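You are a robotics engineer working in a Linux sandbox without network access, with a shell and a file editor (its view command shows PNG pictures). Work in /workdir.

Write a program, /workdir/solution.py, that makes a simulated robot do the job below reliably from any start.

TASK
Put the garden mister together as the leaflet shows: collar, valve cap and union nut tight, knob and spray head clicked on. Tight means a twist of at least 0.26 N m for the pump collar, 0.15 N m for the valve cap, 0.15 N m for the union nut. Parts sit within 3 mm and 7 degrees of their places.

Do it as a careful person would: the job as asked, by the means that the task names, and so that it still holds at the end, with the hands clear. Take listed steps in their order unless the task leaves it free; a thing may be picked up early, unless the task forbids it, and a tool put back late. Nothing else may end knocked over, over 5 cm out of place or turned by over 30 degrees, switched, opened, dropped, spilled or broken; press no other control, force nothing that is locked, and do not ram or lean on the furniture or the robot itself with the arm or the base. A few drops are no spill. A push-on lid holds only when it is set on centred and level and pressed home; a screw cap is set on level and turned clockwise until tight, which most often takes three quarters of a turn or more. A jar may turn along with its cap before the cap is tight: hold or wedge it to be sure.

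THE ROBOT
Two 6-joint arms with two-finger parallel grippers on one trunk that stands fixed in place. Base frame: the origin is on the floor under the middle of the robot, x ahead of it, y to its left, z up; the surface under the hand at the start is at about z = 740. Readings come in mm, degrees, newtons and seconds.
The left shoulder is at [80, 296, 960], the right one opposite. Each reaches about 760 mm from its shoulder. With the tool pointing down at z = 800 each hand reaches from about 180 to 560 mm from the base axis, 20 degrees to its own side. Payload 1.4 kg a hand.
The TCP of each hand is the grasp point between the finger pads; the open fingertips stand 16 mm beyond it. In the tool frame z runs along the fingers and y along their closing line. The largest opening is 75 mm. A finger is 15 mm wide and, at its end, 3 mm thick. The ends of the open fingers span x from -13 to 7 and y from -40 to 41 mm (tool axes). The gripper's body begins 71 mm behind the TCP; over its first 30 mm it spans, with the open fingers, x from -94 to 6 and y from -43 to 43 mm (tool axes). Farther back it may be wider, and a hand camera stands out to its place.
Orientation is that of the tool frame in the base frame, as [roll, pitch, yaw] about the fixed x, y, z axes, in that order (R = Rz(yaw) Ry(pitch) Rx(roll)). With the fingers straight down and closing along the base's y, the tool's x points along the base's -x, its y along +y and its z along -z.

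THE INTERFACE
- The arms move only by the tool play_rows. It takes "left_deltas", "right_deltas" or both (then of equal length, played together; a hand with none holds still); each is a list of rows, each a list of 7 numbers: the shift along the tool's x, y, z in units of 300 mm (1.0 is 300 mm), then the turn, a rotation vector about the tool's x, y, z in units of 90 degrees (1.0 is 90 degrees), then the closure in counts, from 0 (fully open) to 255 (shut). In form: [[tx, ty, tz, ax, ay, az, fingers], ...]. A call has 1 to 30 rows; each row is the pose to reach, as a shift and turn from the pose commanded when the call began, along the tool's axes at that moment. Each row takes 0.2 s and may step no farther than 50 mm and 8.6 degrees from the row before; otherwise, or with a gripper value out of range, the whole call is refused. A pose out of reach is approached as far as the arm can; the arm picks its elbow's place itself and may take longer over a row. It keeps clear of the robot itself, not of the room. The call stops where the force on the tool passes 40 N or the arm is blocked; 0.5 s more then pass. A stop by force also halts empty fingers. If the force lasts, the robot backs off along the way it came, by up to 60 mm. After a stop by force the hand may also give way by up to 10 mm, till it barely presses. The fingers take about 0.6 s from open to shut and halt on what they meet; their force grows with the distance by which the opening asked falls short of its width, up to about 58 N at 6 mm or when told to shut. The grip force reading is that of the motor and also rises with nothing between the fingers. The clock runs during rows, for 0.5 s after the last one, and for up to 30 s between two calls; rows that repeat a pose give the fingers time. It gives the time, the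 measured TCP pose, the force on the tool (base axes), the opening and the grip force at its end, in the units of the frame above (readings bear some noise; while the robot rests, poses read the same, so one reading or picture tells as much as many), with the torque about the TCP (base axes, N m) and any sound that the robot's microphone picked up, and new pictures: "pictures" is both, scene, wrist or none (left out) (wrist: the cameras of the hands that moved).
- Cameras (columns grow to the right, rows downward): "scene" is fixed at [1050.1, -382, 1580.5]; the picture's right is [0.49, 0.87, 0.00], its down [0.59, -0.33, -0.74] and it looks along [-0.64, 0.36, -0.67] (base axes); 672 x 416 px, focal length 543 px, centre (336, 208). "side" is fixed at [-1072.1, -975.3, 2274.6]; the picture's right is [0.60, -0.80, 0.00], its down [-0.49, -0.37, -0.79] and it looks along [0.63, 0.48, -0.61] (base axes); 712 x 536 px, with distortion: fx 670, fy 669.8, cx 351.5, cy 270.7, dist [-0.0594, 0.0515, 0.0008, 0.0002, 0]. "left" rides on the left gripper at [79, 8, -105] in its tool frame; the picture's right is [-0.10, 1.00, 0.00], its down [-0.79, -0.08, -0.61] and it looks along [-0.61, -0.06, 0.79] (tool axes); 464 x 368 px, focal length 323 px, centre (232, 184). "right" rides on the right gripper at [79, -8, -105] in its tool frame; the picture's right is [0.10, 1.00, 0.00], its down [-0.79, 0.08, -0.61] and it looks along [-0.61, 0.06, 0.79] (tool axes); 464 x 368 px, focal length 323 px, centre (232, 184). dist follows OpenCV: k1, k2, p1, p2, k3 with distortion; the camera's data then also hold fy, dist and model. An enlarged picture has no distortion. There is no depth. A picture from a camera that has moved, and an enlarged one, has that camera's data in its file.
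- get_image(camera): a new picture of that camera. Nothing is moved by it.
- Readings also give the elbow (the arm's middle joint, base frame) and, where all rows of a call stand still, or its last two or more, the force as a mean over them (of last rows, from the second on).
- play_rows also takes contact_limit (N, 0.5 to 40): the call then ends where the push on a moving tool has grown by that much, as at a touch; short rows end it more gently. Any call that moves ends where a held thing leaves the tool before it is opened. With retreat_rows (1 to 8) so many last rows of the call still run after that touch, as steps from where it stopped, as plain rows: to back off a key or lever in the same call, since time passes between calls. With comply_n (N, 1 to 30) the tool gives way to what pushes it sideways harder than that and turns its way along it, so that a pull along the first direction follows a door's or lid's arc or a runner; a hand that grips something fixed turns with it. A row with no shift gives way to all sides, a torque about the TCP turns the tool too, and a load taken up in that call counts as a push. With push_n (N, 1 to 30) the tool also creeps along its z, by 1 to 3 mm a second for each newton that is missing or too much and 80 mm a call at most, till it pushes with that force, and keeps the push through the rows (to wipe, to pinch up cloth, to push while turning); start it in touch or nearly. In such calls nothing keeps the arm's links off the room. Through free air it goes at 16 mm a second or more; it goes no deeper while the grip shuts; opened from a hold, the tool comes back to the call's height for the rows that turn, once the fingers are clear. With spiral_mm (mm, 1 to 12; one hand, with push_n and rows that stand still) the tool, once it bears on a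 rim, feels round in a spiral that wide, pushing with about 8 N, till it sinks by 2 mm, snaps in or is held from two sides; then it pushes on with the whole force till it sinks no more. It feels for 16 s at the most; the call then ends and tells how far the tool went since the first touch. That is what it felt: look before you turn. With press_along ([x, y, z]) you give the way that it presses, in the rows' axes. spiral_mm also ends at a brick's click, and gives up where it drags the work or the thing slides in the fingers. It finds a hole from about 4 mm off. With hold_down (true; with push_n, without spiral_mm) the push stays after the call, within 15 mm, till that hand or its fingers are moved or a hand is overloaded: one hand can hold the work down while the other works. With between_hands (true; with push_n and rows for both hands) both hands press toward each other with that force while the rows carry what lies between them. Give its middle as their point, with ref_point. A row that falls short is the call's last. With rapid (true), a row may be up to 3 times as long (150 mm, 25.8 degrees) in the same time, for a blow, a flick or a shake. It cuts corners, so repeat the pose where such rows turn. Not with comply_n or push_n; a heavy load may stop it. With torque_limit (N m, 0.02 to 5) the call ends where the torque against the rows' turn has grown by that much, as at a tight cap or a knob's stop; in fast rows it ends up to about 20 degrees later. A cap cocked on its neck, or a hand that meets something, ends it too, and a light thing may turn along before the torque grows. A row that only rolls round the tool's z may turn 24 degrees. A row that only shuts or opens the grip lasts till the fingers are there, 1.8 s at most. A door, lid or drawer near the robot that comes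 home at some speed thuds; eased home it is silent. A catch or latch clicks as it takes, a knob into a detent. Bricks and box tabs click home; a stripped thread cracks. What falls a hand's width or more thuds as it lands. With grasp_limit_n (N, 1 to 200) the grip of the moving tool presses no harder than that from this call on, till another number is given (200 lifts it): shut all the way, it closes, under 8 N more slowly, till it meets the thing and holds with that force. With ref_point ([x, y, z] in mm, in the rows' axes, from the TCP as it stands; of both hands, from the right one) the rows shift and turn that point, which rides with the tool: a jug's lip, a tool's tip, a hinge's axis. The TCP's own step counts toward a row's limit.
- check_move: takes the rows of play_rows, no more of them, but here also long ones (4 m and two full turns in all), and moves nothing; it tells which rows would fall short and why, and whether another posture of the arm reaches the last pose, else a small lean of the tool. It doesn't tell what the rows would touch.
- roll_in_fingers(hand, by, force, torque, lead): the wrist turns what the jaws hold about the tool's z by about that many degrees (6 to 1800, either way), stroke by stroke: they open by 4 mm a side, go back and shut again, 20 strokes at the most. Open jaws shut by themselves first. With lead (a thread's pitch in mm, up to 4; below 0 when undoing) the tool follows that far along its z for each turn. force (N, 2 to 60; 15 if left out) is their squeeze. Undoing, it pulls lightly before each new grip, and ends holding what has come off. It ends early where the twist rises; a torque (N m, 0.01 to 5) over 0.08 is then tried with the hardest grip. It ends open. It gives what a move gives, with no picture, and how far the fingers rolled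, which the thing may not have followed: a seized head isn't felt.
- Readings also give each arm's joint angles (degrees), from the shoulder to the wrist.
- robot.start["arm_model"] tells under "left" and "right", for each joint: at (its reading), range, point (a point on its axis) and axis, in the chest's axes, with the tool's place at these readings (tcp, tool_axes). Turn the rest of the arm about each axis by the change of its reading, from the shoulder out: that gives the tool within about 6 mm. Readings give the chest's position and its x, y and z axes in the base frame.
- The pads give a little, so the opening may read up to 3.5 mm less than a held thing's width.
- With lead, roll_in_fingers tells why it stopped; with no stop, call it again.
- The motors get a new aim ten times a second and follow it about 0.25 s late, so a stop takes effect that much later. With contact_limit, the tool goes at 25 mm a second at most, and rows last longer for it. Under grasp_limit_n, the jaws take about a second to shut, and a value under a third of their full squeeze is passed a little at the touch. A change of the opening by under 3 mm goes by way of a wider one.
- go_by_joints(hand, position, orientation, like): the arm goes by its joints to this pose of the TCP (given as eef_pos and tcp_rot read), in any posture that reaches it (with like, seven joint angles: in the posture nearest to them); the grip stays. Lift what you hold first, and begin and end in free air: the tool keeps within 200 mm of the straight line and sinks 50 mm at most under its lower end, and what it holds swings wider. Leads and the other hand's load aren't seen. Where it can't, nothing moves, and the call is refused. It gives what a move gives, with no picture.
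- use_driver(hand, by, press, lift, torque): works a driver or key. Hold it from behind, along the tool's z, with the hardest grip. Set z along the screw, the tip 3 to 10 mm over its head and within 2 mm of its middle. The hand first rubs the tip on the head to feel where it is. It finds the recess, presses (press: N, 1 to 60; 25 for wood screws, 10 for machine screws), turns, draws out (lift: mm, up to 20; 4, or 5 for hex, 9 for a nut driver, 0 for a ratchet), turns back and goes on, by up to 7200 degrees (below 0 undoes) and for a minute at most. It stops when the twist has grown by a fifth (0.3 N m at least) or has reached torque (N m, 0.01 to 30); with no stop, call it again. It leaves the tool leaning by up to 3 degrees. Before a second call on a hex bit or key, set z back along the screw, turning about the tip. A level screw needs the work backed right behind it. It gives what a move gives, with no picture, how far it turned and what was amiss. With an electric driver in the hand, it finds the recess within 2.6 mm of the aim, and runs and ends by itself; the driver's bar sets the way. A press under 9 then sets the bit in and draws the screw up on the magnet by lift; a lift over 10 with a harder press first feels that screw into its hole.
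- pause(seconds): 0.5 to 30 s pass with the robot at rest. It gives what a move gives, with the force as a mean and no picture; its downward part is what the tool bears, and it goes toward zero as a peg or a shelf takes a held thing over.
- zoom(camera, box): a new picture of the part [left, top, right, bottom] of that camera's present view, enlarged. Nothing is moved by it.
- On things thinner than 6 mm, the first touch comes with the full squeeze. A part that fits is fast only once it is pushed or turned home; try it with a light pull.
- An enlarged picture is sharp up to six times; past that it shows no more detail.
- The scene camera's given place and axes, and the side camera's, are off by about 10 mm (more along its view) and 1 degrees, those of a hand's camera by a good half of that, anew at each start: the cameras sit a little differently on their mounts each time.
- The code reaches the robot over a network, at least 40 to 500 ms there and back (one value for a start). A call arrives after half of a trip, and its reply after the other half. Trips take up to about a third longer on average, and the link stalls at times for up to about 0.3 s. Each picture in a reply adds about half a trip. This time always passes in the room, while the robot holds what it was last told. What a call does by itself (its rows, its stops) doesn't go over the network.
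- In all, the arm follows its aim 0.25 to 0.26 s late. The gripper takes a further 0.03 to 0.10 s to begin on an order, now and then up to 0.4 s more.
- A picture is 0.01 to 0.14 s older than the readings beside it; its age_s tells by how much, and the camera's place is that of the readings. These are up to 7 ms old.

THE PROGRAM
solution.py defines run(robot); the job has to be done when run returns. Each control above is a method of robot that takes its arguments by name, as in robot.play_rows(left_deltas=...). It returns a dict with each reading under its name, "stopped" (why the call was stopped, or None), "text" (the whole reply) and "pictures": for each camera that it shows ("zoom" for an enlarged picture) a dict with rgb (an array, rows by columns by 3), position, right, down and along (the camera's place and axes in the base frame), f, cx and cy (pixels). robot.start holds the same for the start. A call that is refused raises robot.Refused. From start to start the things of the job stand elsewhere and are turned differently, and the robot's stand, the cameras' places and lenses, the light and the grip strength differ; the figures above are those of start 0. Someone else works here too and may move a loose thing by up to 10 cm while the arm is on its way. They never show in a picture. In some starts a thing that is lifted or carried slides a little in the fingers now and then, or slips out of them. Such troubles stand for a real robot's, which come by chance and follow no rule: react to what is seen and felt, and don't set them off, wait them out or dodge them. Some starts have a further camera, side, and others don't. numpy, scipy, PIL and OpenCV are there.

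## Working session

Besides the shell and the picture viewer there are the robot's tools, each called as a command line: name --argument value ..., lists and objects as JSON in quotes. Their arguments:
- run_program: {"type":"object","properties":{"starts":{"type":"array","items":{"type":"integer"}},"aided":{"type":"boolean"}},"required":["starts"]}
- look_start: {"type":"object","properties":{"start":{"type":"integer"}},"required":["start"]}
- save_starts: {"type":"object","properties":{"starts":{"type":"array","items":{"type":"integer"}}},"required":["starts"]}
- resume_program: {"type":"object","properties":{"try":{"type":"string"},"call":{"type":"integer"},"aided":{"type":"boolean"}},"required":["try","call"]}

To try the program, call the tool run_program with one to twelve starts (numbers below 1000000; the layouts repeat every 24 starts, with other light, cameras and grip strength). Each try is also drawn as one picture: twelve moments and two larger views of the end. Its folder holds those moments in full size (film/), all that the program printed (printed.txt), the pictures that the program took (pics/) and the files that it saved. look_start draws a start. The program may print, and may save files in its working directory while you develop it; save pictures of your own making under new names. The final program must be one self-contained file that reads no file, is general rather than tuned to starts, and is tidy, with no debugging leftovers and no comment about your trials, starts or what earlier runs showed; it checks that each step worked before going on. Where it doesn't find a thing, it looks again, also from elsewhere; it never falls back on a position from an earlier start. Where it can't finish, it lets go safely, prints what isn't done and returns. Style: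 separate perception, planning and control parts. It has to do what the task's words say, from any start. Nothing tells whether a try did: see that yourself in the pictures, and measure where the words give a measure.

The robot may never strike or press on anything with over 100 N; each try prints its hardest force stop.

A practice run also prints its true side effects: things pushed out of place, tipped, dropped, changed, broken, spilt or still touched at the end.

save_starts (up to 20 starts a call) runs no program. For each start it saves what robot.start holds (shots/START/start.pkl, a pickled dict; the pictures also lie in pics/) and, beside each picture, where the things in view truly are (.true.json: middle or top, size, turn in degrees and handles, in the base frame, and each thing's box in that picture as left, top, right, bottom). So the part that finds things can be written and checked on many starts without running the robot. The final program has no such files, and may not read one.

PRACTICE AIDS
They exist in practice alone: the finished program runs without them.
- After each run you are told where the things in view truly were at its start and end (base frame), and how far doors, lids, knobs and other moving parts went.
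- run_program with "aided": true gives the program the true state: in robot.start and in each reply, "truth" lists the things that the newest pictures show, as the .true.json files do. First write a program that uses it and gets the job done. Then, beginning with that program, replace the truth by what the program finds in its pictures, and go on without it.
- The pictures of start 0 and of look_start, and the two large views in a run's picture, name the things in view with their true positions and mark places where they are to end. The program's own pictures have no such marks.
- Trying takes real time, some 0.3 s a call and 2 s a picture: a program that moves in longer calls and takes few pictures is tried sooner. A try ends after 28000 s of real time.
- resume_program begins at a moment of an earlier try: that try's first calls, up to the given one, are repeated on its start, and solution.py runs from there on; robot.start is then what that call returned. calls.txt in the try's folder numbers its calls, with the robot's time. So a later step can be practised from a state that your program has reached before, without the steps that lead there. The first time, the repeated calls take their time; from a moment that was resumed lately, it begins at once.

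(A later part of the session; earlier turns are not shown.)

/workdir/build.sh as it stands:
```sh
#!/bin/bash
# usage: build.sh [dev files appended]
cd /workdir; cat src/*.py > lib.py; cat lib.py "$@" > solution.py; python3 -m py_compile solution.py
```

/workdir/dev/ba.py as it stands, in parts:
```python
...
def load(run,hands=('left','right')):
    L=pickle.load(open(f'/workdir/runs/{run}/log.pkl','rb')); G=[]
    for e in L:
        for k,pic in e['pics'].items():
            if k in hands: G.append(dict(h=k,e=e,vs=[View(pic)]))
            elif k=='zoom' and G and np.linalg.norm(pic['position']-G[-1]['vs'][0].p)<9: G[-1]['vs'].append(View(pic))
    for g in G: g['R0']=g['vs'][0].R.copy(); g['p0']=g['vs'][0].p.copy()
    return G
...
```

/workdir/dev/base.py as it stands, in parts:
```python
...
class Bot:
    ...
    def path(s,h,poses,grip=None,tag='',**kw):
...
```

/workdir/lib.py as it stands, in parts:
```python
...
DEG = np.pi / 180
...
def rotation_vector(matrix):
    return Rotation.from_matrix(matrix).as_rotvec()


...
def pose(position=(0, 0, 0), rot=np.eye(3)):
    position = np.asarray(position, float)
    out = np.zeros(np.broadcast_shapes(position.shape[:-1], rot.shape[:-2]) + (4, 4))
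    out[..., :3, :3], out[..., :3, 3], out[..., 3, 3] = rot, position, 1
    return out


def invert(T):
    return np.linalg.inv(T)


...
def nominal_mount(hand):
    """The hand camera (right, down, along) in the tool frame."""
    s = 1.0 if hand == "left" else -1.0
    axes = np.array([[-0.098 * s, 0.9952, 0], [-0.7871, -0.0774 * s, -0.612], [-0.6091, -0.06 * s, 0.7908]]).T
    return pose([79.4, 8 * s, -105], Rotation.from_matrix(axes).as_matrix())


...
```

View /workdir/tmp/v.png

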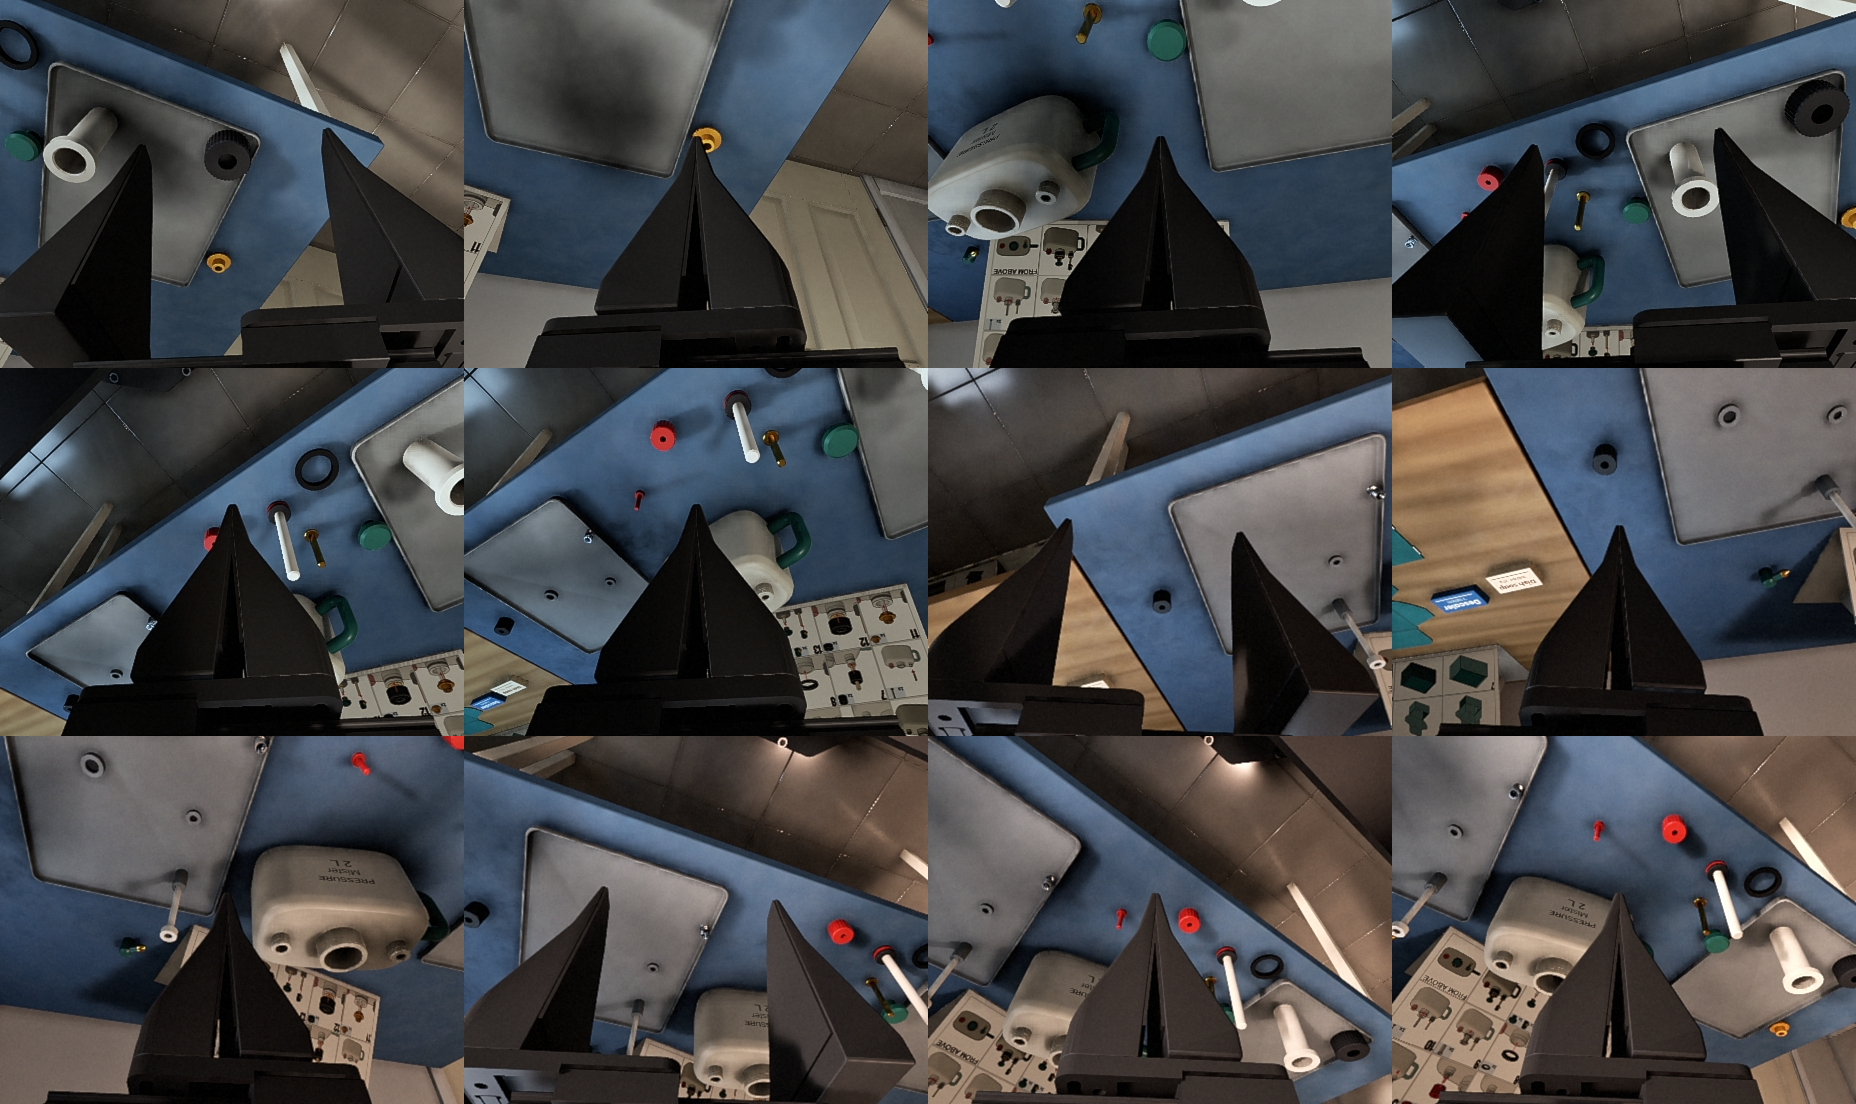

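```bash
cd /workdir && ./build.sh && cat > tmp/m.py <<'E'
import sys; sys.path.insert(0,'/workdir')
from lib import *
import pickle
for s in range(0,12,3):
    d=pickle.load(open(f'runs/009_start{s}/log.pkl','rb'))
    for e in d['log'][:2]:
        h=e['h'];p=e['pic'];T=pose(e['state'][h+'_eef_pos'],Rotation.from_euler('xyz',e['state'][h+'_tcp_rot'],degrees=True).as_matrix())
        C=pose(p['position'],np.c_[p['right'],p['down'],p['along']]); M=invert(T)@C
        print(s,h,M[:3,3].round(2),(rotation_vector(nominal_mount(h)[:3,:3].T@M[:3,:3])/DEG).round(2),p['f'],p['cx'],p['cy'],[k for k in p if k not in('rgb','position','right','down','along','f','cx','cy')])
print(p['position'],p['right'],e['state'])
for s in range(12):
    d=pickle.load(open(f'runs/009_start{s}/log.pkl','rb')); print([ (t['centre'],t['size'],t['yaw']) for t in d['truth'] if 'tray' in t['name']])
print(d['truth'][0],d['truth'][3])
E
python3 tmp/m.py; ls -la --time-style=full-iso runs/009_start*/log.pkl | awk '{print $7,$9}'
```

```text
0 left [  79.35    6.85 -104.44] [-0.02  0.04  0.  ] 322.8 232.0 184.0 ['age_s']
0 right [  79.5    -8.34 -104.89] [ 0.01 -0.    0.05] 322.8 232.0 184.0 ['age_s']
3 left [  78.89    6.81 -104.  ] [-0.1  -0.02 -0.08] 322.8 232.0 184.0 ['age_s']
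3 right [  79.24   -8.36 -105.  ] [-0.14  0.01  0.  ] 322.8 232.0 184.0 ['age_s']
6 left [  78.53    8.27 -103.9 ] [-0.04  0.02  0.08] 322.8 232.0 184.0 ['age_s']
6 right [  78.99   -7.67 -104.74] [-0.08  0.    0.16] 322.8 232.0 184.0 ['age_s']
9 left [  79.44    8.39 -104.3 ] [-0.05 -0.03  0.06] 322.8 232.0 184.0 ['age_s']
9 right [  79.3    -7.21 -104.68] [-0.06 -0.03  0.05] 322.8 232.0 184.0 ['age_s']
[ 192.8 -370.1 1115.6] [ 3.312e-01  9.436e-01 -1.000e-04] {'stopped': None, 'clock': 4.6, 'left_eef_pos': [269.7, 396.9, 1009.5], 'left_tcp_rot': [-180.0, 0.0, -154.9], 'left_force': [1.4, 0.5, 1.3], 'left_mean force': [1.25, 0.71, 0.58], 'left_wrist_torque': [0.03, 0.0, -0.01], 'left_width': 74.9, 'left_grasp_force': 0.1, 'left_joint angles': [-24.8, 0.9, 0.0, 97.0, 82.1, 90.0, 0.3], 'left_elbow': [82.0, 309.9, 1223.9], 'right_eef_pos': [268.1, -397.1, 1011.2], 'right_tcp_rot': [-180.0, 0.2, 155.1], 'right_force': [0.6, -0.6, -0.1], 'right_mean force': [0.25, -0.25, 0.28], 'right_wrist_torque': [-0.02, -0.05, 0.01], 'right_width': 74.9, 'right_grasp_force': 0.0, 'right_joint angles': [-25.0, 0.5, 0.0, 97.0, 82.3, 90.0, -0.1], 'right_elbow': [80.0, -309.0, 1224.0], "left joints allow a turn about the tool's z of": [120.0, -120.0], "right joints allow a turn about the tool's z of": [120.0, -120.0], 'chest position': [-0.1, 0.1, 960.0], 'chest axes': [[1.0, 0.0, 0.0], [0.0, 1.0, 0.0], [0.0, 0.0, 1.0]], 'truth': [{'name': 'garden mister tank', 'centre': [528.0, 47.0, 811.0], 'size': [248.0, 116.0, 142.0], 'yaw': -83.0, 'tilt': 0, 'foot_top_z': [740.0, 882.0]}, {'name': 'neck seal', 'centre': [348.0, 323.0, 748.0], 'size': [50.0, 50.0, 9.0], 'yaw': -76.0, 'tilt': 0, 'foot_top_z': [744.0, 753.0]}, {'name': 'pump barrel', 'centre': [546.0, 236.0, 790.0], 'size': [50.0, 50.0, 100.0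], 'yaw': 126.0, 'tilt': 0, 'foot_top_z': [740.0, 840.0]}, {'name': 'pump plunger', 'centre': [399.0, 191.0, 808.0], 'size': [30.0, 30.0, 135.0], 'yaw': -32.0, 'tilt': 0, 'foot_top_z': [740.0, 875.0]}, {'name': 'guide bush', 'centre': [372.0, 112.0, 752.0], 'size': [39.0, 39.0, 24.0], 'yaw': -130.0, 'tilt': 0, 'foot_top_z': [740.0, 764.0]}, {'name': 'valve pin', 'centre': [302.0, -278.0, 759.0], 'size': [13.0, 13.0, 38.0], 'yaw': -62.0, 'tilt': 0, 'foot_top_z': [740.0, 778.0]}, {'name': 'valve spring', 'centre': [313.0, 191.0, 750.0], 'size': [12.0, 12.0, 20.0], 'yaw': -11.0, 'tilt': 0, 'foot_top_z': [740.0, 760.0]}, {'name': 'dip tube', 'centre': [591.0, -199.0, 802.0], 'size': [19.0, 19.0, 117.0], 'yaw': -91.0, 'tilt': 0, 'foot_top_z': [744.0, 861.0]}, {'name': 'riser pipe', 'centre': [545.0, -326.0, 781.0], 'size': [19.0, 19.0, 74.0], 'yaw': 139.0, 'tilt': 0, 'foot_top_z': [744.0, 818.0]}, {'name': 'pump collar', 'centre': [389.0, 454.0, 759.0], 'size': [58.0, 58.0, 30.0], 'yaw': 78.0, 'tilt': 0, 'foot_top_z': [744.0, 774.0]}, {'name': 'pump knob', 'centre': [532.0, 564.0, 755.0], 'size': [40.0, 40.0, 30.0], 'yaw': 102.0, 'tilt': 0, 'foot_top_z': [740.0, 770.0]}, {'name': 'valve cap', 'centre': [445.0, -158.0, 755.0], 'size': [28.0, 28.0, 21.0], 'yaw': -73.0, 'tilt': 0, 'foot_top_z': [744.0, 765.0]}, {'name': 'union nut', 'centre': [379.0, -78.0, 753.0], 'size': [28.0, 28.0, 25.0], 'yaw': -62.0, 'tilt': 0, 'foot_top_z': [740.0, 765.0]}, {'name': 'spray head', 'centre': [348.0, -326.0, 759.0], 'size': [22.0, 47.0, 30.0], 'yaw': -176.0, 'tilt': 0, 'foot_top_z': [744.0, 774.0]}, {'name': 'parts tray', 'centre': [463.0, 417.0, 746.0], 'size': [260.0, 330.0, 13.0], 'yaw': -91.0, 'tilt': 0, 'foot_top_z': [740.0, 753.0]}, {'name': 'parts tray', 'centre': [490.0, -267.0, 757.0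], 'size': [260.0, 330.0, 34.0], 'yaw': -91.0, 'tilt': 0, 'foot_top_z': [740.0, 774.0]}]}
[([477.0, 408.0, 746.0], [260.0, 330.0, 13.0], -85.0), ([478.0, -231.0, 757.0], [260.0, 330.0, 34.0], -88.0)]
[([535.0, -290.0, 757.0], [260.0, 330.0, 34.0], -90.0), ([535.0, 340.0, 746.0], [260.0, 330.0, 13.0], -90.0)]
[([485.0, -340.0, 757.0], [260.0, 330.0, 34.0], -90.0), ([485.0, 290.0, 746.0], [260.0, 330.0, 13.0], -90.0)]
[([494.0, -249.0, 757.0], [260.0, 330.0, 34.0], -92.0), ([477.0, 439.0, 746.0], [260.0, 330.0, 13.0], -85.0)]
[([435.0, -290.0, 757.0], [260.0, 330.0, 34.0], -90.0), ([466.0, 384.0, 746.0], [260.0, 330.0, 13.0], -91.0)]
[([485.0, -340.0, 757.0], [260.0, 330.0, 34.0], -90.0), ([473.0, 297.0, 746.0], [260.0, 330.0, 13.0], -90.0)]
[([585.0, -240.0, 757.0], [260.0, 330.0, 34.0], -90.0), ([573.0, 414.0, 746.0], [260.0, 330.0, 13.0], -93.0)]
[([482.0, 405.0, 746.0], [260.0, 330.0, 13.0], -88.0), ([476.0, -226.0, 757.0], [260.0, 330.0, 34.0], -88.0)]
[([431.0, -388.0, 757.0], [260.0, 330.0, 34.0], -85.0), ([422.0, 281.0, 746.0], [260.0, 330.0, 13.0], -91.0)]
[([490.0, -267.0, 757.0], [260.0, 330.0, 34.0], -91.0), ([463.0, 417.0, 746.0], [260.0, 330.0, 13.0], -91.0)]
[([523.0, 365.0, 746.0], [260.0, 330.0, 13.0], -92.0), ([518.0, -303.0, 757.0], [260.0, 330.0, 34.0], -88.0)]
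[([468.0, -225.0, 757.0], [260.0, 330.0, 34.0], -87.0), ([485.0, 401.0, 746.0], [260.0, 330.0, 13.0], -87.0)]
{'name': 'garden mister tank', 'centre': [455.0, 101.0, 811.0], 'size': [248.0, 116.0, 142.0], 'yaw': -93.0, 'tilt': 0, 'foot_top_z': [740.0, 882.0]} {'name': 'pump plunger', 'centre': [566.0, 237.0, 808.0], 'size': [30.0, 30.0, 135.0], 'yaw': -27.0, 'tilt': 0, 'foot_top_z': [740.0, 875.0]}
17:46:49.511448861 runs/009_start0/log.pkl
17:46:57.147282925 runs/009_start1/log.pkl
17:46:48.505842405 runs/009_start10/log.pkl
17:47:18.291883655 runs/009_start11/log.pkl
17:47:16.193843417 runs/009_start2/log.pkl
17:47:39.077844254 runs/009_start3/log.pkl
17:47:22.438361648 runs/009_start4/log.pkl
17:47:21.236643000 runs/009_start5/log.pkl
17:47:42.429844376 runs/009_start6/log.pkl
17:47:45.358597582 runs/009_start7/log.pkl
17:47:44.625844457 runs/009_start8/log.pkl
17:46:50.226413798 runs/009_start9/log.pkl
```

```bash
cd /workdir && cat dev/ba.py | head -50; python3 - <<'E'
import pickle
for r in('005','007'):
    L=pickle.load(open(f'runs/{r}_start0/log.pkl','rb'))
    print(r,[(i,e['tag'],list(e['pics'])) for i,e in enumerate(L) if e['pics'] and any(k in e['tag'] for k in('head','tank','neck','outlet','port'))])
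E
```

```text
import sys; sys.path.insert(0,'/workdir/dev')
from fit import *
import json
def skew(v): 
    z=0*v[:,0]; return np.stack([np.stack([z,-v[:,2],v[:,1]],1),np.stack([v[:,2],z,-v[:,0]],1),np.stack([-v[:,1],v[:,0],z],1)],1)
def world(start,port=(-68,68),off=24):
    T={}
    import glob
    for f in glob.glob(f'/workdir/shots/{start}/pics/*.true.json'):
        for t in json.load(open(f))['things']: T[t['name']]=t
    O={n:np.array([*t['centre'][:2],t['foot_top_z'][0]],float) for n,t in T.items() if 'tray' not in n and 'tank' not in n}
    t=T['garden mister tank']; a=Rz(t['yaw'])[:,0]; c=np.array([*t['centre'][:2],740.])+a*off
    O['neck']=c; O['outlet']=c+a*port[0]; O['valve']=c+a*port[1]
    return O,(c,a)
def fingermask(v,uv):
    # in full-picture pixels
    w=(uv-v.c)/v.f*322.8+[232,184]
    return (w[:,1]>290)|((w[:,1]>130)&(np.abs(w[:,0]-232)>62)&(np.abs(w[:,0]-232)<125+(w[:,1]-130)*1.0))
def tankhide(C,P,tank):
    c,a=tank; R=np.c_[a,[-a[1],a[0],0],[0,0,1]]; c0=(C-c)@R; p=(P-c)@R; d=c0-p
    with np.errstate(all='ignore'):
        t0=(np.array([-140,-60,0])-p)/d; t1=(np.array([104,60,120])-p)/d
    return np.minimum(t0,t1).max(1).clip(0)<np.maximum(t0,t1).min(1).clip(None,1)
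def samples(v,O,S,tank,px=5,names=None):
    out=[]
    for n,o in O.items():
        if names and n not in names: continue
        z=(o-v.p)@v.R[:,2]
        if z<60 or z>750: continue
        if not inside(v,v.project(o+[0,0,S[n][:,1].max()/2]),-300): continue
        I=outline(S[n],v.p-o,px*z/v.f,skip=(0,len(S[n])-1) if n in('neck','valve','outlet') else ()); P,T=place(S[n],I); P=P+o; uv,nn=normals(v,P,T)
        ok=inside(v,uv)&~fingermask(v,uv)
        if n not in('neck','valve','outlet'): ok&=~tankhide(v.p,P,tank)
        if ok.sum()>5: out.append((n,I[ok],P[ok],uv[ok],nn[ok]))
    return out
def match(v,uv,n,sig):
    off,st=edges(v,uv,n,max(3,2.5*sig)); w=sat(st)*np.exp(-.5*(off/sig)**2); k=w.argmax(1); i=np.arange(len(k))
    return off[i,k],w[i,k]
def setpose(vs,R,p):
    for v in vs: v.R=R; v.p=p
def fitcam(vs,O,S,tank,coarse=True):
    v=vs[0]
    if coarse:
        sm=samples(v,O,S,tank,3)
        if not sm: return None
        uv=np.concatenate([s[3] for s in sm]); nn=np.concatenate([s[4] for s in sm])
        sc,d,_=gridsearch(v,uv,nn,45,(0.97,1,1.03)); c=uv.mean(0)
        a,b=v.ray(c),v.ray(c+d); setpose(vs,rotvec(np.cross(b,a))@v.R,v.p)
    for sig in [6,5,4,3,3,2,2,1.5,1.5,1,1,1,1]:
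        H=np.diag([1/10**2]*3+[1/.05**2]*3); g=np.zeros(6); N=0;E=0
005 [(0, 'garden mister tank', ['left']), (1, 'garden mister tank z', ['zoom']), (2, 'garden mister tank', ['left']), (3, 'garden mister tank z', ['zoom']), (20, 'neck seal', ['left']), (21, 'neck seal z', ['zoom']), (22, 'neck seal', ['left']), (23, 'neck seal z', ['zoom']), (41, 'spray head', ['right']), (42, 'spray head z', ['zoom']), (43, 'spray head', ['right']), (44, 'spray head z', ['zoom'])]
007 [(0, 'neck', ['left']), (1, 'neck', ['zoom']), (2, 'neck', ['left']), (3, 'neck', ['zoom']), (4, 'neck', ['left']), (5, 'neck', ['zoom']), (12, 'outlet', ['left']), (13, 'outlet', ['zoom']), (14, 'outlet', ['left']), (15, 'outlet', ['zoom']), (16, 'outlet', ['left']), (17, 'outlet', ['zoom']), (48, 'neck seal', ['left']), (49, 'neck seal', ['zoom']), (50, 'neck seal', ['left']), (51, 'neck seal', ['zoom']), (52, 'neck seal', ['left']), (53, 'neck seal', ['zoom']), (67, 'neck', ['right']), (68, 'neck', ['zoom']), (69, 'neck', ['right']), (70, 'neck', ['zoom']), (71, 'neck', ['right']), (72, 'neck', ['zoom']), (103, 'spray head', ['right']), (104, 'spray head', ['zoom']), (105, 'spray head', ['right']), (106, 'spray head', ['zoom']), (107, 'spray head', ['right']), (108, 'spray head', ['zoom'])]
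```

```bash
cd /workdir && python3 - <<'E'
import pickle,numpy as np,cv2
A=pickle.load(open('runs/005_start0/log.pkl','rb'));B=pickle.load(open('runs/007_start0/log.pkl','rb'))
ims=[list(L[i]['pics'].values())[0]['rgb'] for L,i in[(A,0),(A,2),(B,12),(B,69),(A,42),(A,44),(B,104),(B,106)]]
im=np.vstack([np.hstack(ims[:4]),np.hstack(ims[4:])]); cv2.imwrite('tmp/v.png',(255*(im/255.)**.7).astype(np.uint8)[...,::-1])
E
```

```text
(no output)
```

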